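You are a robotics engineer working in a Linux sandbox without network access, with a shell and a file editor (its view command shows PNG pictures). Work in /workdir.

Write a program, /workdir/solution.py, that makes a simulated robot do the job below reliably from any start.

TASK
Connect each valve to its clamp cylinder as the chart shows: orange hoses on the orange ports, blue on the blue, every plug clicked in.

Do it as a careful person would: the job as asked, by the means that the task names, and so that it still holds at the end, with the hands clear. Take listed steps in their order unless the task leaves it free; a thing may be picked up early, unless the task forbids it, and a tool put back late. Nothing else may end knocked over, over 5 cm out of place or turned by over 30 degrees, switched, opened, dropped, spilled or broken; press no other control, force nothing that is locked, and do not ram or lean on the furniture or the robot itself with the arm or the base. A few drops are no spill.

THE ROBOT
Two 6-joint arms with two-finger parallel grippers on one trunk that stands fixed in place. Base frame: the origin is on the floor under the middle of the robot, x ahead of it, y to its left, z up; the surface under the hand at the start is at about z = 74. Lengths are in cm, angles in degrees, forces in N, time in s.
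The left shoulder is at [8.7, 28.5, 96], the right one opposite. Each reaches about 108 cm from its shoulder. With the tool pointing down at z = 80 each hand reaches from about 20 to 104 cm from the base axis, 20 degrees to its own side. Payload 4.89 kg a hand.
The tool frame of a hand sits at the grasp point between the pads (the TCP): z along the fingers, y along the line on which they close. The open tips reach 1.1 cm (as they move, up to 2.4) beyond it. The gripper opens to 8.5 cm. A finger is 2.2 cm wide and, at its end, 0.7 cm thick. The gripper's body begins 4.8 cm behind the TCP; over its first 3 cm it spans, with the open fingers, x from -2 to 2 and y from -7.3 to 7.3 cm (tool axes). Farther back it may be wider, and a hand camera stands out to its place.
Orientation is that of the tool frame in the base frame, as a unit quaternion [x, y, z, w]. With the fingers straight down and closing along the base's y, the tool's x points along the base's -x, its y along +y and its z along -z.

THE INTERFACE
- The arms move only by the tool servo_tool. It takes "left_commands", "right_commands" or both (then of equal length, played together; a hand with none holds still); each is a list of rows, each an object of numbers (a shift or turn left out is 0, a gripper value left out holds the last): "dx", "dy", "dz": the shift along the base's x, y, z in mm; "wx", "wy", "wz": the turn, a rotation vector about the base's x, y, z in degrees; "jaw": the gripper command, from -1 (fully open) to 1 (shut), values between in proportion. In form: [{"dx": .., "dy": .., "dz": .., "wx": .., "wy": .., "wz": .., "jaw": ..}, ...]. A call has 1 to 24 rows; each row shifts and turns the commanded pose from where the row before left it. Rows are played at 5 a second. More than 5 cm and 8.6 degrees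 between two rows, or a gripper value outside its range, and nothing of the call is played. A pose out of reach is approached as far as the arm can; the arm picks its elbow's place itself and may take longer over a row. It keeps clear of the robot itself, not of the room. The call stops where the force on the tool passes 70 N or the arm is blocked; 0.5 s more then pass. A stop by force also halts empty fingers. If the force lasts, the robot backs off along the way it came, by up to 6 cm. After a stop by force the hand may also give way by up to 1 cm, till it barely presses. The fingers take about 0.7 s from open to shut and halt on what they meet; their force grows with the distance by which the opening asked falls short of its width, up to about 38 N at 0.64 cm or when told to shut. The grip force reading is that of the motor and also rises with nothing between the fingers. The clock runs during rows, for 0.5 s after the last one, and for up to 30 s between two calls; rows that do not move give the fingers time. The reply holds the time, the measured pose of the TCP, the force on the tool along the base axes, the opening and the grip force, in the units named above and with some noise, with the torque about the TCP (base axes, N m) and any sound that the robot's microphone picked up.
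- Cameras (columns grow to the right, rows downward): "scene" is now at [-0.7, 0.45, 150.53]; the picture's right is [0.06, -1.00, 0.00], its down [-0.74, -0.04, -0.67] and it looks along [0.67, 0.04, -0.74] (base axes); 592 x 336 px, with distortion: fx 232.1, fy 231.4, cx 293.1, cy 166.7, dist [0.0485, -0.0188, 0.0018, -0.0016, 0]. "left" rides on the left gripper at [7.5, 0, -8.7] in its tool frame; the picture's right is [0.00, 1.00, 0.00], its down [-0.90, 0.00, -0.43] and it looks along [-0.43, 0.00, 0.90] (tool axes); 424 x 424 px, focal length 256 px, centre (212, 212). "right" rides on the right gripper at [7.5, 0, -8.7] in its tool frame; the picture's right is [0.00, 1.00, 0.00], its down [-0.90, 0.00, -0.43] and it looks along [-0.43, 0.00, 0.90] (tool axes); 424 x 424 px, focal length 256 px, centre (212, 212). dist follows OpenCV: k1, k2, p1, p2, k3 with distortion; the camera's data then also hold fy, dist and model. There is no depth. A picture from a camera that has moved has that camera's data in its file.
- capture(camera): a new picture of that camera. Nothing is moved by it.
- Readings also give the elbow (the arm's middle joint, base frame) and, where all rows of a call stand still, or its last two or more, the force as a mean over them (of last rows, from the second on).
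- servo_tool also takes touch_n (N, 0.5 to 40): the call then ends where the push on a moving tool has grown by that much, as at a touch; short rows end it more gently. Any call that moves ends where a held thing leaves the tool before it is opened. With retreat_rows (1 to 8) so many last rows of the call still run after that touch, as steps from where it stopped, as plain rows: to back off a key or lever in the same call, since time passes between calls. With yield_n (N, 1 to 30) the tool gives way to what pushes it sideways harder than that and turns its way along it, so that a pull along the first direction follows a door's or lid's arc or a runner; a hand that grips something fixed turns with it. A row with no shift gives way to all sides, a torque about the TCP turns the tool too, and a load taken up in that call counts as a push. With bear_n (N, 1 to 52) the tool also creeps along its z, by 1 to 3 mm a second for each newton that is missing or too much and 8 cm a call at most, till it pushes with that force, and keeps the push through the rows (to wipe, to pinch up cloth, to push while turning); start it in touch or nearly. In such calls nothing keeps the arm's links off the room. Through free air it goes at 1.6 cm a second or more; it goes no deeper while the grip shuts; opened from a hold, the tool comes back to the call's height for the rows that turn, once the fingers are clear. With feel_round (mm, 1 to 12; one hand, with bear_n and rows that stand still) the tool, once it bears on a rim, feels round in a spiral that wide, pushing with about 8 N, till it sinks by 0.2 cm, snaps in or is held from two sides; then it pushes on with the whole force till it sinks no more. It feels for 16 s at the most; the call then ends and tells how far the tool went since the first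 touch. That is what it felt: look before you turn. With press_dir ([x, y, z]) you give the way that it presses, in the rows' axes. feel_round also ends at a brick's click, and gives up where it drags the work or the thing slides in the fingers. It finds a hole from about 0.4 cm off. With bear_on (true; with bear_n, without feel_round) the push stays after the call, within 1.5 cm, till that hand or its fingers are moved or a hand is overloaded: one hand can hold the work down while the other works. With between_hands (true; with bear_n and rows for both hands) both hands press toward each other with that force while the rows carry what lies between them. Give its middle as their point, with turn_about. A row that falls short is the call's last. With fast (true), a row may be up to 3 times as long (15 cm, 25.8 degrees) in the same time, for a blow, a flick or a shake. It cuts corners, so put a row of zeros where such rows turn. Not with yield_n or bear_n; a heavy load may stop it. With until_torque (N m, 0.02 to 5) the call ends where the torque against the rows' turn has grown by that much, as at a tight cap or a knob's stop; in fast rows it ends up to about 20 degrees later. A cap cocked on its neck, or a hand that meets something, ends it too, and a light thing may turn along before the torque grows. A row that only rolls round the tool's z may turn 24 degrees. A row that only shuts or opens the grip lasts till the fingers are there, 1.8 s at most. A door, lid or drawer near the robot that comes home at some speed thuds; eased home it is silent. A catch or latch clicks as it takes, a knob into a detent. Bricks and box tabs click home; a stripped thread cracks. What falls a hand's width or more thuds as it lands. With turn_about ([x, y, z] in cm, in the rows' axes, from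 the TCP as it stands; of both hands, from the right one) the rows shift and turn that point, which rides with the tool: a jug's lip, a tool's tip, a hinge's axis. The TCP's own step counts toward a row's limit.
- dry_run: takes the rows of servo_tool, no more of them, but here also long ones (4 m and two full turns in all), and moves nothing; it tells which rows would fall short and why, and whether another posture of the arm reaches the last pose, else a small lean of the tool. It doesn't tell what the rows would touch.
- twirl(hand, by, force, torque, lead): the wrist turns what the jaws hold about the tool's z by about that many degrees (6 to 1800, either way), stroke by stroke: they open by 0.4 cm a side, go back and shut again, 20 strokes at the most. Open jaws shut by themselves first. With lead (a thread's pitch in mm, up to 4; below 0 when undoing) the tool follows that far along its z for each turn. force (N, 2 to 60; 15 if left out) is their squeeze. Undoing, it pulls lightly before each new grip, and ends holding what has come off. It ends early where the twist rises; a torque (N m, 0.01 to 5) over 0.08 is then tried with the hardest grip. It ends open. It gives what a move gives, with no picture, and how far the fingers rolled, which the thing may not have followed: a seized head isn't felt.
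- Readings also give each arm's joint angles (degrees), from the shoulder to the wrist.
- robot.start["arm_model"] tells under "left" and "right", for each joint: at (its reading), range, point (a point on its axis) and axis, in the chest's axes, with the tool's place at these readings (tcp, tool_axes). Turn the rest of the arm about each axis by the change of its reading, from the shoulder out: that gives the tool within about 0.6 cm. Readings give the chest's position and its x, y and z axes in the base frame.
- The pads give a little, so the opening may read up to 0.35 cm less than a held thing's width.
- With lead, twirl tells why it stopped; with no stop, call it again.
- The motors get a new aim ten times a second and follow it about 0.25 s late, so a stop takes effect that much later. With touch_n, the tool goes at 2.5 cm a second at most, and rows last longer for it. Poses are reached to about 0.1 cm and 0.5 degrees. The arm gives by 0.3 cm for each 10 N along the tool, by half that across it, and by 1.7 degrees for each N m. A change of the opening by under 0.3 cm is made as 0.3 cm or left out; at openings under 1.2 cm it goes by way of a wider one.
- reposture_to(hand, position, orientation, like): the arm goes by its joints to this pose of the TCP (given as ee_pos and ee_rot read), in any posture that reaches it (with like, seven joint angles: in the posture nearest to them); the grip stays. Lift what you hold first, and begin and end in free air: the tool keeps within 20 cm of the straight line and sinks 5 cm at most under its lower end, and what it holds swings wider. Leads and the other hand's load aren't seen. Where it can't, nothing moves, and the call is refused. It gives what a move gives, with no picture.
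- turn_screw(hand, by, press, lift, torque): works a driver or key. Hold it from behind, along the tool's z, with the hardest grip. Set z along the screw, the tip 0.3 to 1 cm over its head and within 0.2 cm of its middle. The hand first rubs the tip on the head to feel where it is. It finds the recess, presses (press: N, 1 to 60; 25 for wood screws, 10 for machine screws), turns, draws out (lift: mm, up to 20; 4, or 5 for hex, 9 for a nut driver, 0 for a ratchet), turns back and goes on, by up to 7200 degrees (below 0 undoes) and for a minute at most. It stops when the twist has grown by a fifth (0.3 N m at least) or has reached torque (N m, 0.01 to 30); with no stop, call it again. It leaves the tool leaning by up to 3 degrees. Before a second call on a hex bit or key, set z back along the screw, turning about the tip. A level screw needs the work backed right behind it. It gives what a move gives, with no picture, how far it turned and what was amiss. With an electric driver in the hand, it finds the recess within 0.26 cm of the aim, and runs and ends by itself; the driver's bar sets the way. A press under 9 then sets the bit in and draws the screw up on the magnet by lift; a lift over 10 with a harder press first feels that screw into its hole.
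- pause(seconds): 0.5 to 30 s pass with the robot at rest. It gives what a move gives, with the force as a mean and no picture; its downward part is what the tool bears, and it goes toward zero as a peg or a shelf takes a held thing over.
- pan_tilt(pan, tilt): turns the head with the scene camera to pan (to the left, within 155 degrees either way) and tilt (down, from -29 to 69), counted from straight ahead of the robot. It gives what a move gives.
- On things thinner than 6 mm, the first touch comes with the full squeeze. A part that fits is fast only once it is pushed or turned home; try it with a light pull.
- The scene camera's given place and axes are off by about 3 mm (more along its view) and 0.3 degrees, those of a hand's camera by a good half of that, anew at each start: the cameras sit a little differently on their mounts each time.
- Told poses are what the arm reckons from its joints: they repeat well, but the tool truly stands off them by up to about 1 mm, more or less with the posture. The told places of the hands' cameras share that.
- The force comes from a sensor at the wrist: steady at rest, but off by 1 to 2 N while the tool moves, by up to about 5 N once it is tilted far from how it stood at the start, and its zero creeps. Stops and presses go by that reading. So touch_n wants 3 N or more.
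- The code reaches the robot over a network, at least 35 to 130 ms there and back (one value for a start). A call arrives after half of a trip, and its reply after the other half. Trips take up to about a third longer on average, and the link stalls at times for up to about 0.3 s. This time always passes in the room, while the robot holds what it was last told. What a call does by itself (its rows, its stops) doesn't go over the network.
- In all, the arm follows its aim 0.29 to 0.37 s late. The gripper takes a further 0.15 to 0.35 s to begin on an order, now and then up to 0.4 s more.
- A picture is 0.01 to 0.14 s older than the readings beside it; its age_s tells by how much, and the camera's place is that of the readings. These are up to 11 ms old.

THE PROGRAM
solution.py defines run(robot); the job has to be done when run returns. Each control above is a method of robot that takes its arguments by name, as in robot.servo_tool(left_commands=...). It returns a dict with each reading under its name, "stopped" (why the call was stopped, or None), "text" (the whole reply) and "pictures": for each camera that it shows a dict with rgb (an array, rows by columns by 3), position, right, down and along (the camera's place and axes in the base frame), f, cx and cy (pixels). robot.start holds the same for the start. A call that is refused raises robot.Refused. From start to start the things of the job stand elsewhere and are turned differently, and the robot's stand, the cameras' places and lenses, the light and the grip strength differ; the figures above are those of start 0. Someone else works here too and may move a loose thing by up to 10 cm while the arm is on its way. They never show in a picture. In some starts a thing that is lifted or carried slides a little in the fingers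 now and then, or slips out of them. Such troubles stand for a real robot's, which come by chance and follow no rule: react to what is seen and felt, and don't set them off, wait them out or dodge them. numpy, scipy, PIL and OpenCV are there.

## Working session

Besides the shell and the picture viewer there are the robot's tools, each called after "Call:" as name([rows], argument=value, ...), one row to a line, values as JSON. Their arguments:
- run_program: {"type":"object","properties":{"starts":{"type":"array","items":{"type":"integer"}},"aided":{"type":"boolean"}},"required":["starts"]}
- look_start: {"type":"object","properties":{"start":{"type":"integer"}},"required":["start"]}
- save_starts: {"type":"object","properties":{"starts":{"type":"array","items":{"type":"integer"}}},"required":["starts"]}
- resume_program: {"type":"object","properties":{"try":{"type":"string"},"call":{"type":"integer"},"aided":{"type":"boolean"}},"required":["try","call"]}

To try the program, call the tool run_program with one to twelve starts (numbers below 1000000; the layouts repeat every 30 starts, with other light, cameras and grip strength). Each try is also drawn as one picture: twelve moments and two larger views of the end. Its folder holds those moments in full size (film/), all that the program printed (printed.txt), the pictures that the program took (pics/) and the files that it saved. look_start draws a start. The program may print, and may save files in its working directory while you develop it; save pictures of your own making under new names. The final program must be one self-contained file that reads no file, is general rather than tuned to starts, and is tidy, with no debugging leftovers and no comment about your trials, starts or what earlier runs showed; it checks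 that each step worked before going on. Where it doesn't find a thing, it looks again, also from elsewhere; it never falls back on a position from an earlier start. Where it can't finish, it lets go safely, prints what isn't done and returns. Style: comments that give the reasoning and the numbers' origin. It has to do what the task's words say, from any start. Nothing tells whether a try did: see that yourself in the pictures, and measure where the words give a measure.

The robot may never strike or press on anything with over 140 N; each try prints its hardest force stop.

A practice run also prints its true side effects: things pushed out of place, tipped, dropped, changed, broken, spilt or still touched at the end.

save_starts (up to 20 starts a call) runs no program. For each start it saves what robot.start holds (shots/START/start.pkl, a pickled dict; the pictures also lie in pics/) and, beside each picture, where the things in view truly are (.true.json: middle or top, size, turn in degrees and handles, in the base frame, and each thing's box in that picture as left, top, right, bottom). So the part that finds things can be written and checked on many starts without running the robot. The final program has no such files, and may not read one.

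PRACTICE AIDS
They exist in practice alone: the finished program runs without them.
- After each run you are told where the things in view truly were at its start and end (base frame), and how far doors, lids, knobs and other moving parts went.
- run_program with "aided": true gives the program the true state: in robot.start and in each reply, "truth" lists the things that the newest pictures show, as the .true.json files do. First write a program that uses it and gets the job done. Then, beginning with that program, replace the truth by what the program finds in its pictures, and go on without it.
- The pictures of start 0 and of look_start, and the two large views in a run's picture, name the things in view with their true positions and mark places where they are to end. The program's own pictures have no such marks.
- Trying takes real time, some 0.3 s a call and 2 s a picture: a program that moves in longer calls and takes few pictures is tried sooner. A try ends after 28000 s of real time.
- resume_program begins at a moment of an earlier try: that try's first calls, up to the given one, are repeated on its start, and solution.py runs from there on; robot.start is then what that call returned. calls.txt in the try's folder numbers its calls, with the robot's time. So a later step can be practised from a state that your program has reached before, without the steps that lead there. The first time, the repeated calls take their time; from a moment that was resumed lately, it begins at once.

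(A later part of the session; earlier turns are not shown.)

View /workdir/v/g0.png

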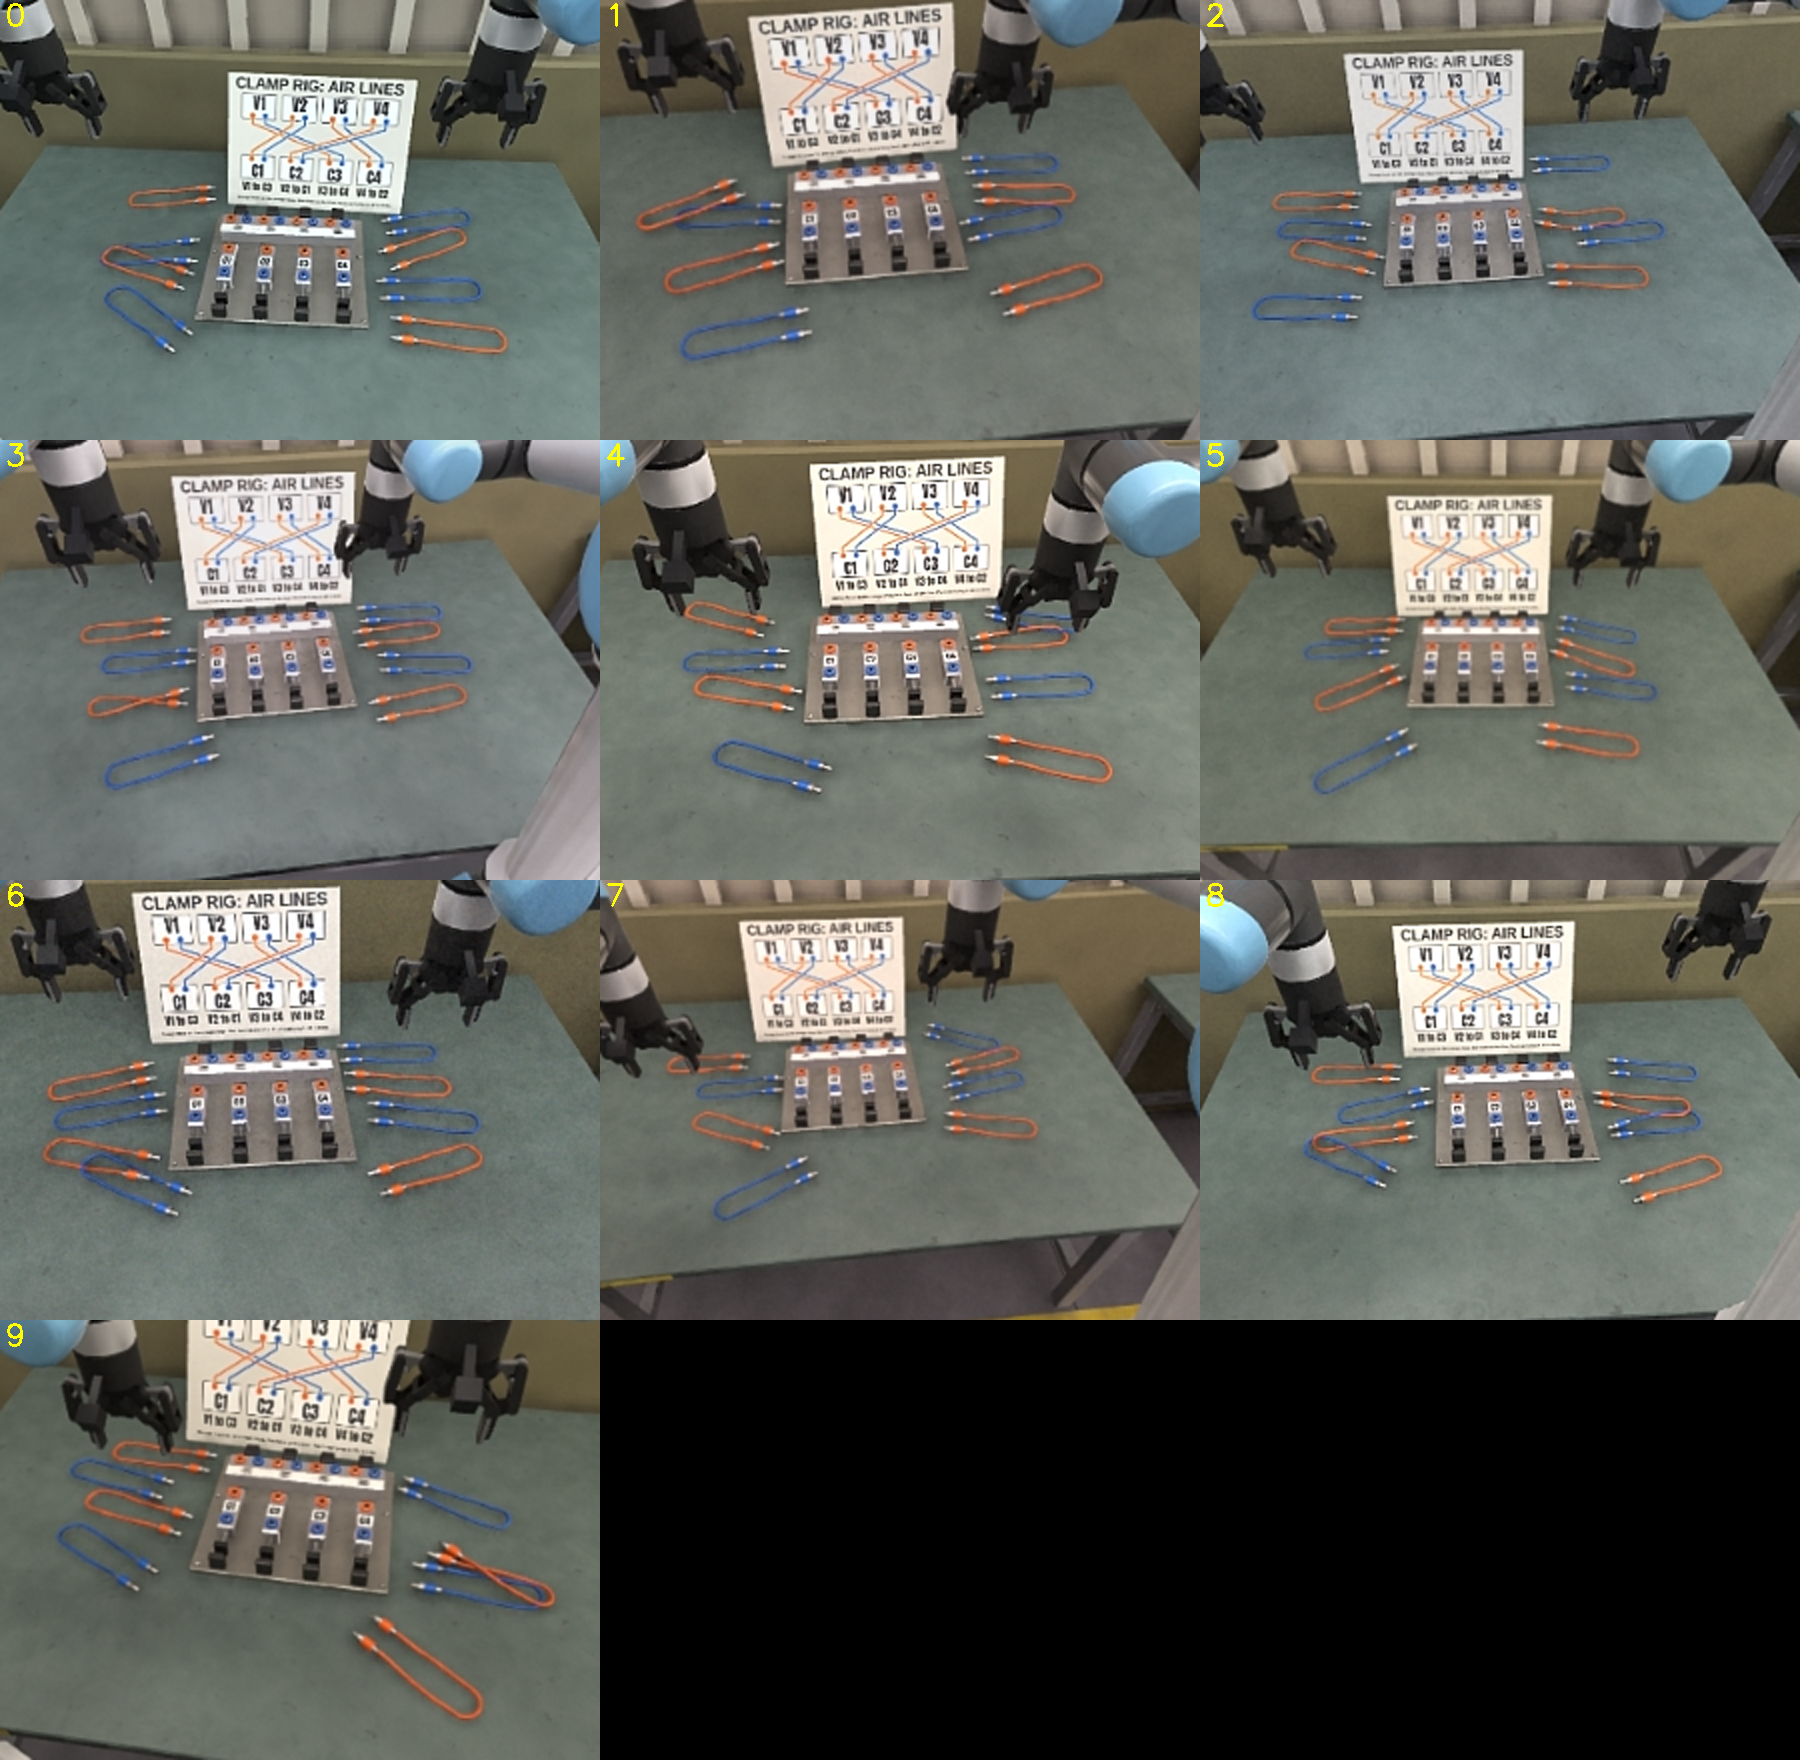

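View /workdir/v/g1.png

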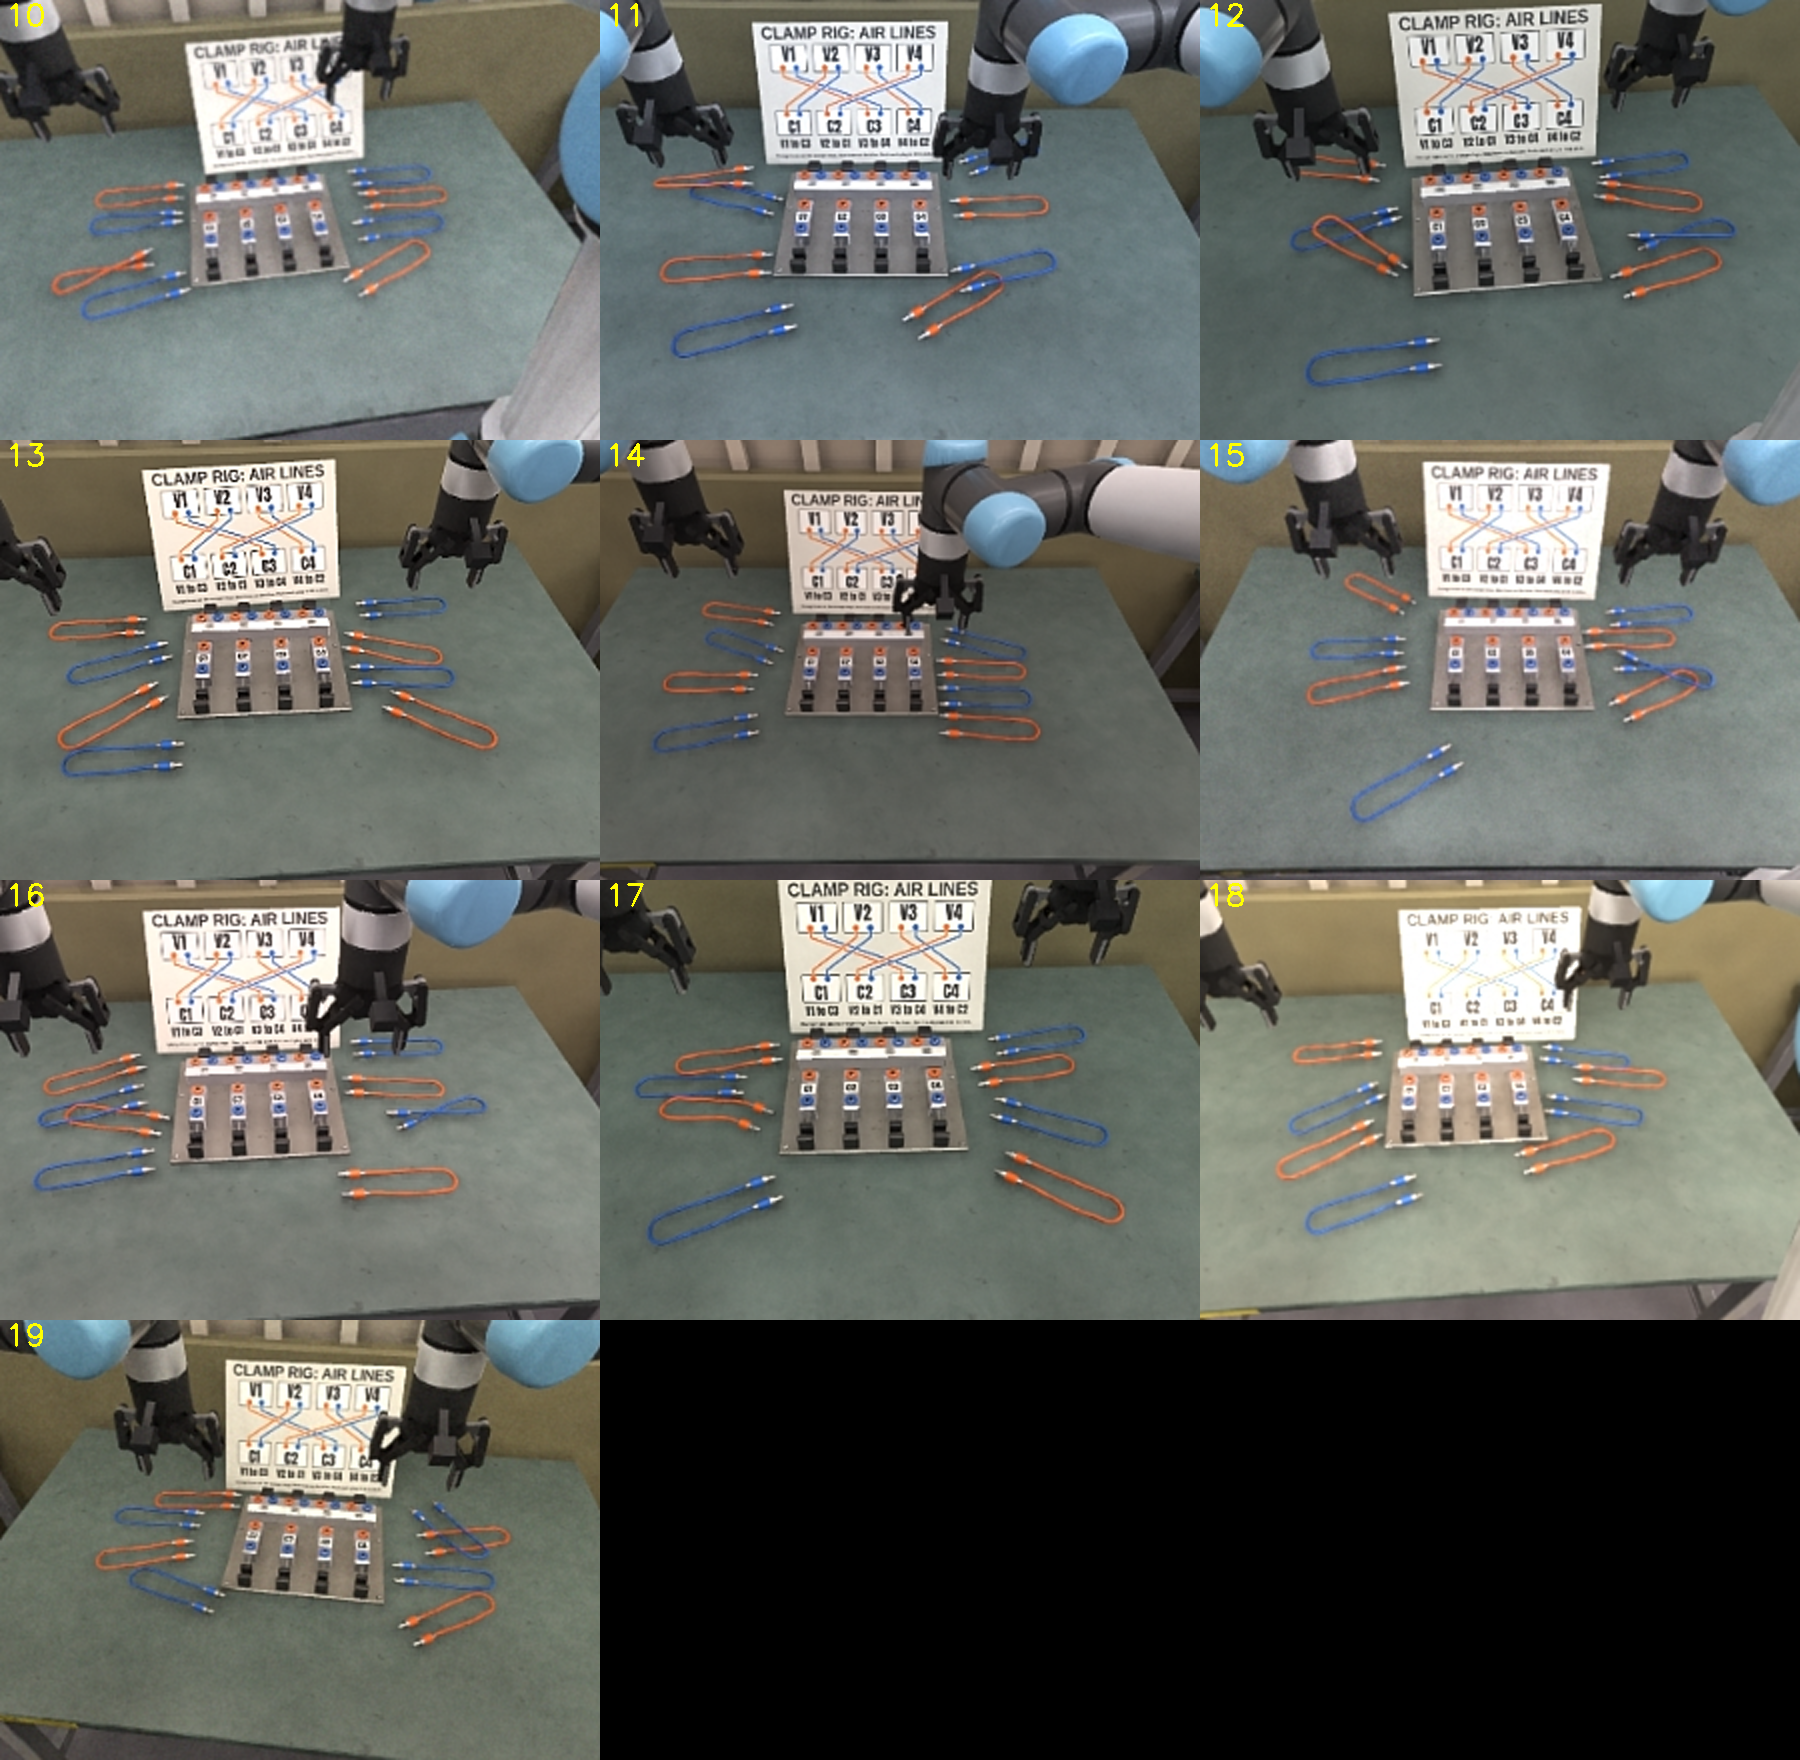

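View /workdir/v/g2.png

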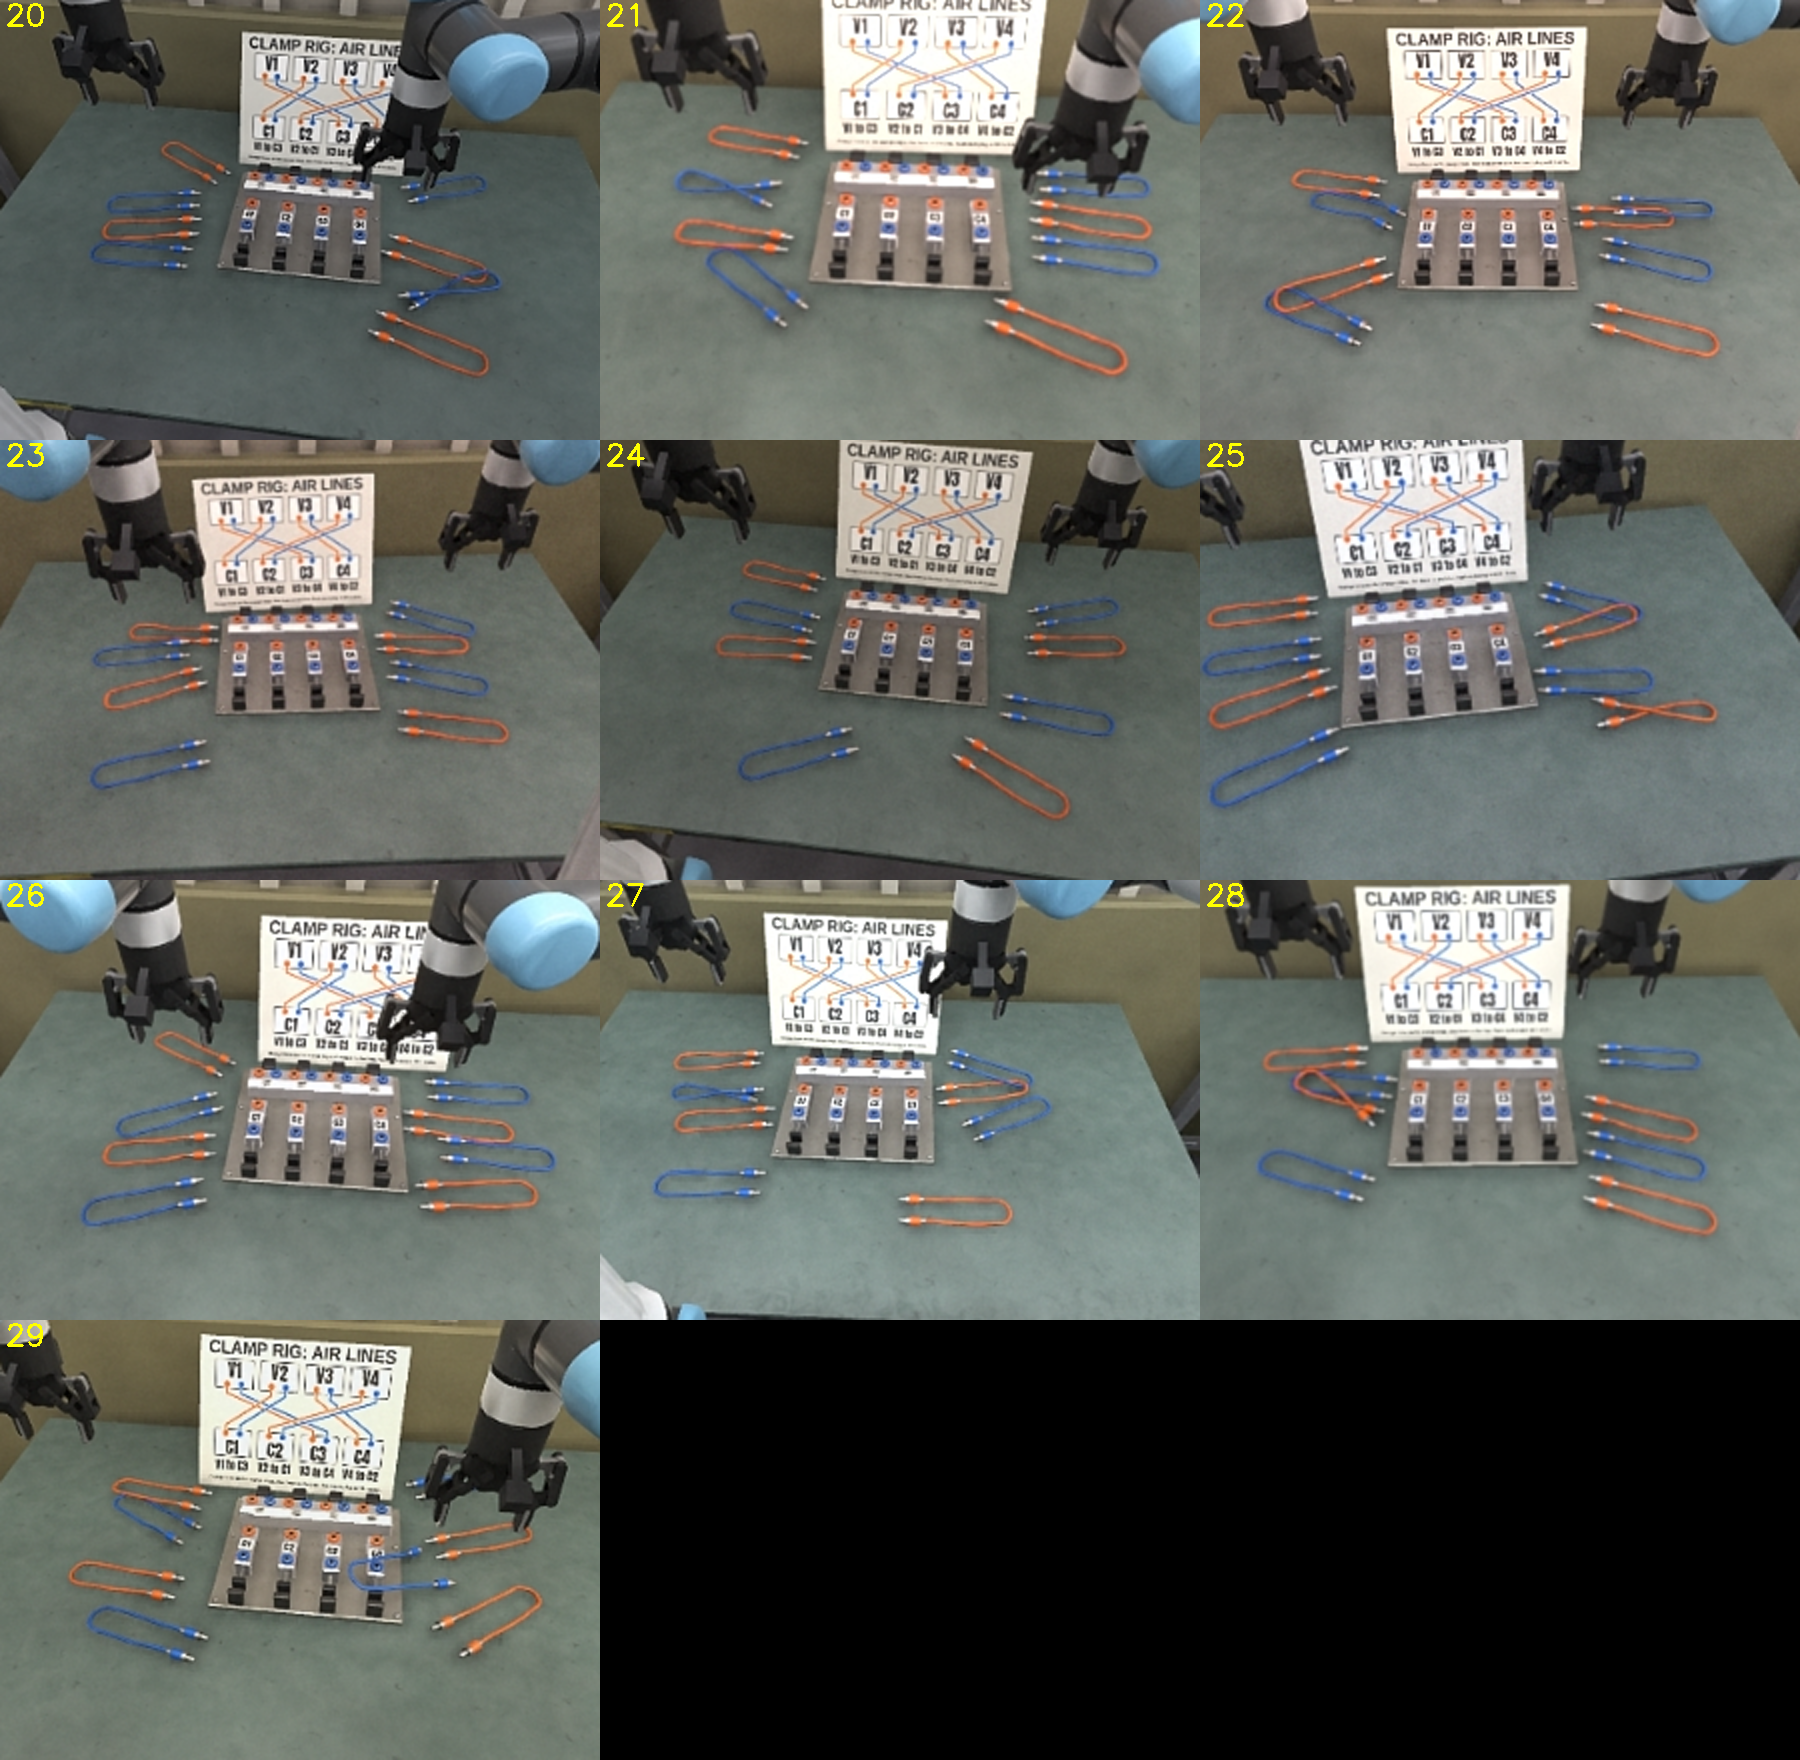

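```bash
cd /workdir; cat > base.py <<'E'
import numpy as np, cv2, pickle, time
from scipy.spatial.transform import Rotation as Rot
UP=np.array([0,0,1.])
def unit(v):
    v=np.asarray(v,float); return v/np.linalg.norm(v)
def frame(z,x):
    z=unit(z); x=unit(np.asarray(x,float)-z*np.dot(x,z)); return np.column_stack([x,np.cross(z,x),z])
DOWN=frame([0,0,-1],[-1,0,0])
class Bot:
    def __init__(s,robot):
        s.r=robot; s.last=robot.start; s.n=0; s.log=[]
    def pose(s,h):
        return np.array(s.last[h+'_ee_pos'],float),Rot.from_quat(s.last[h+'_ee_rot']).as_matrix()
    def rows(s,h,p,R,step=4.0,turn=8.0,start=None):
        p0,R0=start or s.pose(h)
        d=np.asarray(p,float)-p0; w=Rot.from_matrix(R@R0.T).as_rotvec(degrees=True)
        n=max(1,int(np.ceil(max(np.linalg.norm(d)/step,np.linalg.norm(w)/turn))))
        return [dict(dx=d[0]*10/n,dy=d[1]*10/n,dz=d[2]*10/n,wx=w[0]/n,wy=w[1]/n,wz=w[2]/n) for _ in range(n)]
    def play(s,h,rows,**k):
        for i in range(0,len(rows),24):
            t=time.time()
            s.last=s.r.servo_tool(**{h+'_commands':rows[i:i+24]},**k)
            if s.last['stopped']: print('STOP',s.last['stopped']); break
        return s.last
    def move(s,h,p,R,step=4.0,turn=8.0,jaw=None,**k):
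        rows=s.rows(h,p,R,step,turn)
        if jaw is not None: rows[0]['jaw']=jaw
        s.play(h,rows,**k)
        q,Q=s.pose(h)
        print('move',h,np.round(p,2),'err',np.round(q-p,2),np.round(Rot.from_matrix(Q@R.T).as_rotvec(degrees=True),2),'F',s.last[h+'_wrist_force'],'t',s.last['time_s'],list(s.last['pictures']),s.last[h+'_joint angles'])
        return s.last
    def snap(s,cam):
        s.last=s.r.capture(camera=cam); p=s.last['pictures'][cam]
        s.log.append(dict(s.last)); pickle.dump(s.log,open('log.pkl','wb'))
        return p
    def look(s,h,target,dist,az,el,**k):
        # camera on a sphere round target; az: direction from target to the camera, el: elevation
        a,e=np.radians([az,el]); v=-np.array([np.cos(a)*np.cos(e),np.sin(a)*np.cos(e),np.sin(e)])
        upv=unit(-np.array([np.cos(a),np.sin(a),0])*np.sin(e)+UP*np.cos(e))*k.get('flip',1)
        C=np.column_stack([np.cross(upv,v),upv,v])  # right,down,along
        Ct=np.column_stack([[0,1,0],unit([-.903,0,-.429]),unit([-.429,0,.903])])
        R=C@Ct.T
        p=np.asarray(target)-v*dist-R@np.array([7.5,0,-8.7])
        s.move(h,p,R); return s.snap(h)
E
cat > e1.py <<'E'
def run(robot):
    b=Bot(robot)
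    print(robot.start.get('truth'))
    t=time.time()
    b.look('right',[62,3,78],30,180,89)
    print(b.last['text'])
    b.look('right',[62,3,78],25,180,65)
    b.look('right',[68,3,79],17,180,70)
    b.look('right',[58,-2,79],17,180,80)
    b.look('right',[58,-2,79],22,180,80)
    b.look('right',[50,-19,74.8],16,180,80)
    b.look('right',[50,-19,74.8],25,180,80)
    b.look('right',[60,0,79],22,240,35,flip=-1)
    print(robot.dry_run(right_commands=[dict(dx=600)]))
    r=b.play('right',[dict(dz=20,jaw=1),{},{},{},{},{}]); print(r['text'])
    b.snap('right')
    r=b.play('right',[dict(jaw=0.6),{},{},{},{},{}]); print(r['text'])
    b.snap('right')
    for j in [0.4,0.2,0,-0.5]:
        r=b.play('right',[dict(jaw=j)]); print(j,r['right_finger_gap'],r['time_s'])
    print(time.time()-t)
E
cat base.py e1.py > solution.py
```

```text
(no output)
```

Call:
run_program(starts=[0], aided=true)

```text
start 0: the program crashed; ended at 3 s after 2 calls; force stops 0; side effects: none; picture: runs/003_start0/film.png
truly, at the start (base frame, cm): orange air hose middle [49.6, -29.5, 74.4]; orange hose plug middle [48.0, -18.4, 74.8], turned -4.0 degrees; orange hose plug middle [52.6, -18.7, 74.8], turned -4.0 degrees; blue air hose middle [52.2, 34.0, 74.4]; blue hose plug middle [44.2, 26.2, 74.8], turned 146.0 degrees; blue hose plug middle [48.0, 23.6, 74.8], turned 146.0 degrees; orange air hose middle [64.0, 37.4, 74.6]; orange hose plug middle [58.2, 27.7, 74.8], turned 160.0 degrees; orange hose plug middle [62.2, 26.4, 74.8], turned 159.0 degrees; blue air hose middle [60.8, -27.7, 74.4]; blue hose plug middle [57.6, -17.0, 74.8], turned 5.0 degrees; blue hose plug middle [62.1, -16.6, 74.8], turned 5.0 degrees; orange air hose middle [74.0, -28.1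, 74.4]; orange hose plug middle [66.4, -19.7, 74.8], turned 30.0 degrees; orange hose plug middle [71.1, -17.2, 74.8], turned 27.0 degrees; blue air hose middle [66.7, 37.9, 74.5]
truly, at the end (base frame, cm): orange air hose middle [49.6, -29.5, 74.4]; orange hose plug middle [48.0, -18.4, 74.8], turned -4.0 degrees; orange hose plug middle [52.6, -18.7, 74.8], turned -4.0 degrees; blue air hose middle [52.2, 34.0, 74.4]; blue hose plug middle [44.2, 26.2, 74.8], turned 146.0 degrees; blue hose plug middle [48.0, 23.6, 74.8], turned 146.0 degrees; orange air hose middle [64.0, 37.4, 74.6]; orange hose plug middle [58.2, 27.7, 74.8], turned 160.0 degrees; orange hose plug middle [62.2, 26.4, 74.8], turned 159.0 degrees; blue air hose middle [60.8, -27.7, 74.4]; blue hose plug middle [57.6, -17.0, 74.8], turned 5.0 degrees; blue hose plug middle [62.1, -16.6, 74.8], turned 5.0 degrees; orange air hose middle [74.0, -28.1, 74.4]; orange hose plug middle [66.4, -19.7, 74.8], turned 30.0 degrees; orange hose plug middle [71.1, -17.2, 74.8], turned 27.0 degrees; blue air hose middle [66.7, 37.9, 74.5]
: [74.0, 75.6]}, {'name': 'orange air hose', 'centre': [64.0, 37.4, 74.6], 'corners': [[64.4, 44.6, 75.0], [59.0, 29.9, 74.8], [63.0, 28.6, 74.8], [68.1, 43.3, 74.8]], 'top_z': 75.0}, {'name': 'orange hose plug', 'centre': [58.2, 27.7, 74.8], 'size': [1.6, 1.6, 5.0], 'yaw': 160.0, 'tilt': 90, 'foot_top_z': [74.0, 75.6]}, {'name': 'orange hose plug', 'centre': [62.2, 26.4, 74.8], 'size': [1.6, 1.6, 5.0], 'yaw': 159.0, 'tilt': 90, 'foot_top_z': [74.0, 75.6]}, {'name': 'blue air hose', 'centre': [60.8, -27.7, 74.4], 'corners': [[62.3, -18.9, 74.8], [57.7, -19.3, 74.8], [59.5, -34.7, 74.3], [63.4, -34.6, 74.3]], 'top_z': 74.8}, {'name': 'blue hose plug', 'centre': [57.6, -17.0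, 74.8], 'size': [1.6, 1.6, 5.0], 'yaw': 5.0, 'tilt': 90, 'foot_top_z': [74.0, 75.6]}, {'name': 'blue hose plug', 'centre': [62.1, -16.6, 74.8], 'size': [1.6, 1.6, 5.0], 'yaw': 5.0, 'tilt': 90, 'foot_top_z': [74.0, 75.6]}, {'name': 'orange air hose', 'centre': [74.0, -28.1, 74.4], 'corners': [[72.1, -19.3, 74.8], [67.5, -21.7, 74.8], [75.5, -35.1, 74.3], [79.0, -33.3, 74.3]], 'top_z': 74.8}, {'name': 'orange hose plug', 'centre': [66.4, -19.7, 74.8], 'size': [1.6, 1.6, 5.0], 'yaw': 30.0, 'tilt': 90, 'foot_top_z': [74.0, 75.6]}, {'name': 'orange hose plug', 'centre': [71.1, -17.2, 74.8], 'size': [1.6, 1.6, 5.0], 'yaw': 27.0, 'tilt': 90, 'foot_top_z': [74.0, 75.6]}, {'name': 'blue air hose', 'centre': [66.7, 37.9, 74.5], 'corners': [[67.8, 44.9, 74.3], [63.9, 44.6, 74.3], [65.0, 29.0, 75.0], [70.7, 29.6, 74.8]], 'top_z': 75.1}]
move right [64.71  3.   96.97] err [ 0.02 -0.11  0.09] [ 0.02 -0.04  0.11] F [0.8, 0.8, -1.1] t 3.2 [] [23.8, 50.1, 0.0, 40.4, 67.9, 80.4, 21.7]
taken
Traceback (most recent call last):
  File "solution.py", line 51, in run
    b.look('right',[62,3,78],25,180,65)
    ~~~~~~^^^^^^^^^^^^^^^^^^^^^^^^^^^^^
  File "solution.py", line 44, in look
    s.move(h,p,R); return s.snap(h)
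    ~~~~~~^^^^^^^
  File "solution.py", line 26, in move
    rows=s.rows(h,p,R,step,turn)
  File "solution.py", line 15, in rows
    p0,R0=start or s.pose(h)
                   ~~~~~~^^^
  File "solution.py", line 13, in pose
    return np.array(s.last[h+'_ee_pos'],float),Rot.from_quat(s.last[h+'_ee_rot']).as_matrix()
                    ~~~~~~^^^^^^^^^^^^^
KeyError: 'right_ee_pos'
```

```bash
cd /workdir; python3 - <<'E'
s=open('base.py').read()
s=s.replace("""s.last=s.r.capture(camera=cam); p=s.last['pictures'][cam]
        s.log.append(dict(s.last));""","""c=s.r.capture(camera=cam); p=c['pictures'][cam]
        s.log.append(dict(s.last,cam=cam,pic=p,truth=c.get('truth')));""")
open('base.py','w').write(s)
s=open('e1.py').read()
s=s.replace("    print(robot.start.get('truth'))\n","")
open('e1.py','w').write(s)
E
cat base.py e1.py > solution.py
```

```text
(no output)
```

Call:
run_program(starts=[0], aided=true)

```text
start 0: the program ran to its end; ended at 28 s after 25 calls; force stops 0; side effects: none; picture: runs/004_start0/film.png
truly, at the start (base frame, cm): orange air hose middle [49.6, -29.5, 74.4]; orange hose plug middle [48.0, -18.4, 74.8], turned -4.0 degrees; orange hose plug middle [52.6, -18.7, 74.8], turned -4.0 degrees; blue air hose middle [52.2, 34.0, 74.4]; blue hose plug middle [44.2, 26.2, 74.8], turned 146.0 degrees; blue hose plug middle [48.0, 23.6, 74.8], turned 146.0 degrees; orange air hose middle [64.0, 37.4, 74.6]; orange hose plug middle [58.2, 27.7, 74.8], turned 160.0 degrees; orange hose plug middle [62.2, 26.4, 74.8], turned 159.0 degrees; blue air hose middle [60.8, -27.7, 74.4]; blue hose plug middle [57.6, -17.0, 74.8], turned 5.0 degrees; blue hose plug middle [62.1, -16.6, 74.8], turned 5.0 degrees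; orange air hose middle [74.0, -28.1, 74.4]; orange hose plug middle [66.4, -19.7, 74.8], turned 30.0 degrees; orange hose plug middle [71.1, -17.2, 74.8], turned 27.0 degrees; blue air hose middle [66.7, 37.9, 74.5]
truly, at the end (base frame, cm): orange air hose middle [49.6, -29.5, 74.4]; orange hose plug middle [48.0, -18.4, 74.8], turned -4.0 degrees; orange hose plug middle [52.6, -18.7, 74.8], turned -4.0 degrees; blue air hose middle [52.2, 34.0, 74.4]; blue hose plug middle [44.2, 26.2, 74.8], turned 146.0 degrees; blue hose plug middle [48.0, 23.6, 74.8], turned 146.0 degrees; orange air hose middle [64.0, 37.4, 74.6]; orange hose plug middle [58.2, 27.7, 74.8], turned 160.0 degrees; orange hose plug middle [62.2, 26.4, 74.8], turned 159.0 degrees; orange air hose middle [74.0, -28.1, 74.4]; blue air hose middle [66.7, 37.9, 74.5]; blue hose plug middle [65.1, 26.7, 74.9], turned -177.0 degrees; blue hose plug middle [71.1, 27.3, 74.8], turned -170.0 degrees; orange air hose middle [86.0, 37.2, 74.4]; orange hose plug middle [85.4, 26.0, 74.8], turned -171.0 degrees; orange hose plug middle [89.9, 26.7, 74.8], turned -171.0 degrees
.1, 74.4], 'corners': [[72.1, -19.3, 74.8], [67.5, -21.7, 74.8], [75.5, -35.1, 74.3], [79.0, -33.3, 74.3]], 'top_z': 74.8}, {'name': 'orange hose plug', 'centre': [66.4, -19.7, 74.8], 'size': [1.6, 1.6, 5.0], 'yaw': 30.0, 'tilt': 90, 'foot_top_z': [74.0, 75.6]}, {'name': 'orange hose plug', 'centre': [71.1, -17.2, 74.8], 'size': [1.6, 1.6, 5.0], 'yaw': 27.0, 'tilt': 90, 'foot_top_z': [74.0, 75.6]}, {'name': 'blue air hose', 'centre': [66.7, 37.9, 74.5], 'corners': [[67.8, 44.9, 74.3], [63.9, 44.6, 74.3], [65.0, 29.0, 75.0], [70.7, 29.6, 74.8]], 'top_z': 75.1}], 'pictures': {}}
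time_s: 20.3
left_ee_pos: [61.49, 39.28, 109.33]
left_ee_rot: [0.0, 1.0, 0.0, 0.0]
left_wrist_force: [0.0, -0.2, 0.0]
left_mean force: [-0.22, -0.12, 0.1]
left_torque: [0.03, 0.0, 0.02]
left_finger_gap: 8.52
left_grip_force: 0.0
left_joint angles: [-11.2, 6.8, 0.0, 90.1, 96.8, 90.0, -11.1]
left_elbow: [11.11, 42.3, 138.19]
right_ee_pos: [54.41, -9.86, 86.83]
right_ee_rot: [0.641, 0.449, 0.538, -0.313]
right_wrist_force: [-1.4, -0.8, 0.8]
right_mean force: [-1.03, -0.85, 1.13]
right_torque: [-0.14, -0.05, -0.09]
right_finger_gap: 0.0
right_grip_force: 30.1
right_joint angles: [-4.0, 50.3, 0.0, 130.4, 237.5, 24.3, 144.3]
right_elbow: [38.7, -43.61, 123.09]
right joints allow a turn about the tool's z of: [30.0, -320.0]
chest position: [-0.0, -0.01, 95.98]
chest axes: [[1.0, 0.0, 0.0], [0.0, 1.0, 0.0], [0.0, 0.0, 1.0]]
head pan, tilt: [3.3, 47.7]
hardest press of base, trunk or arm so far: 82 N
stops so far: 1
time_s: 22.9
left_ee_pos: [61.49, 39.28, 109.33]
left_ee_rot: [0.0, 1.0, 0.0, 0.0]
left_wrist_force: [-0.1, -0.2, 0.1]
left_mean force: [-0.23, -0.14, 0.1]
left_torque: [0.02, -0.01, 0.01]
left_finger_gap: 8.52
left_grip_force: 0.0
left_joint angles: [-11.2, 6.8, 0.0, 90.1, 96.8, 90.0, -11.1]
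left_elbow: [11.11, 42.3, 138.19]
right_ee_pos: [54.41, -9.86, 86.83]
right_ee_rot: [0.641, 0.449, 0.538, -0.313]
right_wrist_force: [-1.2, -0.9, 1.1]
right_mean force: [-1.04, -0.85, 1.03]
right_torque: [-0.17, -0.03, -0.06]
right_finger_gap: 1.68
right_grip_force: 0.1
right_joint angles: [-4.0, 50.3, 0.0, 130.4, 237.5, 24.3, 144.3]
right_elbow: [38.7, -43.61, 123.09]
right joints allow a turn about the tool's z of: [30.0, -320.0]
chest position: [-0.0, -0.01, 95.98]
chest axes: [[1.0, 0.0, 0.0], [0.0, 1.0, 0.0], [0.0, 0.0, 1.0]]
head pan, tilt: [3.3, 47.7]
hardest press of base, trunk or arm so far: 82 N
stops so far: 1
0.4 2.6 24.2
0.2 3.41 25.6
0 4.28 26.9
-0.5 6.4 28.2
36.86684465408325
```

```bash
cd /workdir; ls -R runs/004_start0 | head -60; cut -c1-400 runs/004_start0/printed.txt | head -40; cat runs/004_start0/calls.txt | cut -c1-200
```

```text
runs/004_start0:
calls.txt
film
film.png
log.pkl
pics
printed.txt
solution.py

runs/004_start0/film:
00_0s.png
01_0s.png
02_6s.png
03_6s.png
04_12s.png
05_12s.png
06_18s.png
07_18s.png
08_24s.png
09_24s.png
10_28s.png
11_28s.png

runs/004_start0/pics:
000_left.json
000_left.png
000_right.json
000_right.png
000_scene.json
000_scene.png
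002_right.json
002_right.png
005_right.json
005_right.png
007_right.json
007_right.png
009_right.json
009_right.png
011_right.json
011_right.png
014_right.json
014_right.png
016_right.json
016_right.png
019_right.json
019_right.png
022_right.json
022_right.png
024_right.json
024_right.png
move right [64.71  3.   96.97] err [ 0.02 -0.11  0.09] [ 0.02 -0.04  0.11] F [0.8, 0.8, -1.1] t 3.2 [] [23.8, 50.1, 0.0, 40.4, 67.9, 80.4, 21.7]
time_s: 3.2
left_ee_pos: [61.5, 39.3, 109.36]
left_ee_rot: [0.0, 1.0, 0.0, 0.0]
left_wrist_force: [0.2, -0.4, 0.6]
left_torque: [0.05, 0.02, 0.0]
left_finger_gap: 8.52
left_grip_force: 0.0
left_joint angles: [-11.2, 6.8, 0.0, 90.0, 96.8, 90.0, -11.2]
left_elbow: [11.11, 42.3, 138.19]
right_ee_pos: [64.73, 2.89, 97.06]
right_ee_rot: [-0.001, 0.977, 0.0, -0.211]
right_wrist_force: [0.8, 0.8, -1.1]
right_torque: [-0.07, 0.19, 0.07]
right_finger_gap: 8.52
right_grip_force: 0.1
right_joint angles: [23.8, 50.1, 0.0, 40.4, 67.9, 80.4, 21.7]
right_elbow: [35.61, -28.2, 123.3]
right joints allow a turn about the tool's z of: [150.0, -190.0]
chest position: [-0.0, -0.01, 95.98]
chest axes: [[1.0, 0.0, 0.0], [0.0, 1.0, 0.0], [0.0, 0.0, 1.0]]
head pan, tilt: [3.3, 47.7]
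move right [58.87  3.   91.9 ] err [ 0.01  0.14 -0.05] [-0.12  0.05 -0.34] F [0.2, -0.4, 0.1] t 5.5 [] [29.3, 32.1, 0.0, 81.8, 113.3, 89.8, 29.6]
move right [68.83  3.   85.61] err [-0.02 -0.07 -0.03] [0.12 0.2  0.11] F [-0.2, -0.2, -0.4] t 7.0 [] [24.8, 47.7, 0.0, 63.3, 106.0, 87.6, 24.7]
move right [59.97 -2.   85.36] err [0.03 0.05 0.04] [ 0.23 -0.48 -0.03] F [0.6, -0.2, -0.6] t 8.4 [] [22.9, 38.6, 0.0, 78.8, 103.7, 84.1, 22.2]
move right [59.1  -2.   90.29] err [-0.05 -0.02  0.  ] [ 0.11  0.1  -0.02] F [0.9, 0.7, -1.1] t 9.6 [] [23.1, 35.0, 0.0, 77.0, 97.8, 83.9, 22.3]
move right [ 52.14 -19.    80.18] err [ 0.05  0.02 -0.1 ] [-0.24  0.22 -0.08] F [1.0, 0.2, -0.5] t 11.6 [] [10.2, 26.4, 0.0, 109.2, 120.2, 87.5, 9.9]
move right [ 50.58 -19.    89.04] err [-0.07 -0.05  0.09] [-0.34 -0.24  0.05] F [0.7, 0.1, -0.5] t 13.0 [] [10.5, 16.3, 0.0, 107.4, 108.6, 87.5, 10.2]
STOP stopped in row 17 (right hand): the arm was blocked (forearm on something outside); the commanded pose is now the measured one
move right [54.65 -9.26 82.77] err [-0.28 -0.57  2.1 ] [-5.24 -2.54  6.32] F [-1.2, -0.3, 1.4] t 18.2 [] [-4.0, 53.8, 0.0, 129.3, 239.7, 24.3, 144.3]
{'stopped': None, 'text': 'right hand would fall short: row 1 (row 1: joint 3 at its end (1 is at the shoulder); short by 12.6 cm and 0.0 degrees; no clear posture reaches the last pose from here)', 'right hand would fall short': 'row 1 (row 1: joint 3 at its end (1 is at the shoulder); short by 12.6 cm and 0.0 degrees; no clear posture reaches the last pose from here)', 'truth': [{'name': 'orange
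time_s: 20.3
left_ee_pos: [61.49, 39.28, 109.33]
left_ee_rot: [0.0, 1.0, 0.0, 0.0]
left_wrist_force: [0.0, -0.2, 0.0]
left_mean force: [-0.22, -0.12, 0.1]
left_torque: [0.03, 0.0, 0.02]
left_finger_gap: 8.52
left_grip_force: 0.0
left_joint angles: [-11.2, 6.8, 0.0, 90.1, 96.8, 90.0, -11.1]
1 3.2 s servo_tool
2 3.3 s capture
3 5.5 s servo_tool
4 5.6 s capture
5 7.0 s servo_tool
6 7.1 s capture
7 8.4 s servo_tool
8 8.5 s capture
9 9.6 s servo_tool
10 9.7 s capture
11 11.6 s servo_tool
12 11.6 s capture
13 13.0 s servo_tool
14 13.0 s capture
15 18.2 s servo_tool
16 18.3 s capture
17 18.4 s dry_run
18 20.3 s servo_tool
19 20.3 s capture
20 22.9 s servo_tool
21 22.9 s capture
22 24.2 s servo_tool
23 25.6 s servo_tool
24 26.9 s servo_tool
25 28.2 s servo_tool
```

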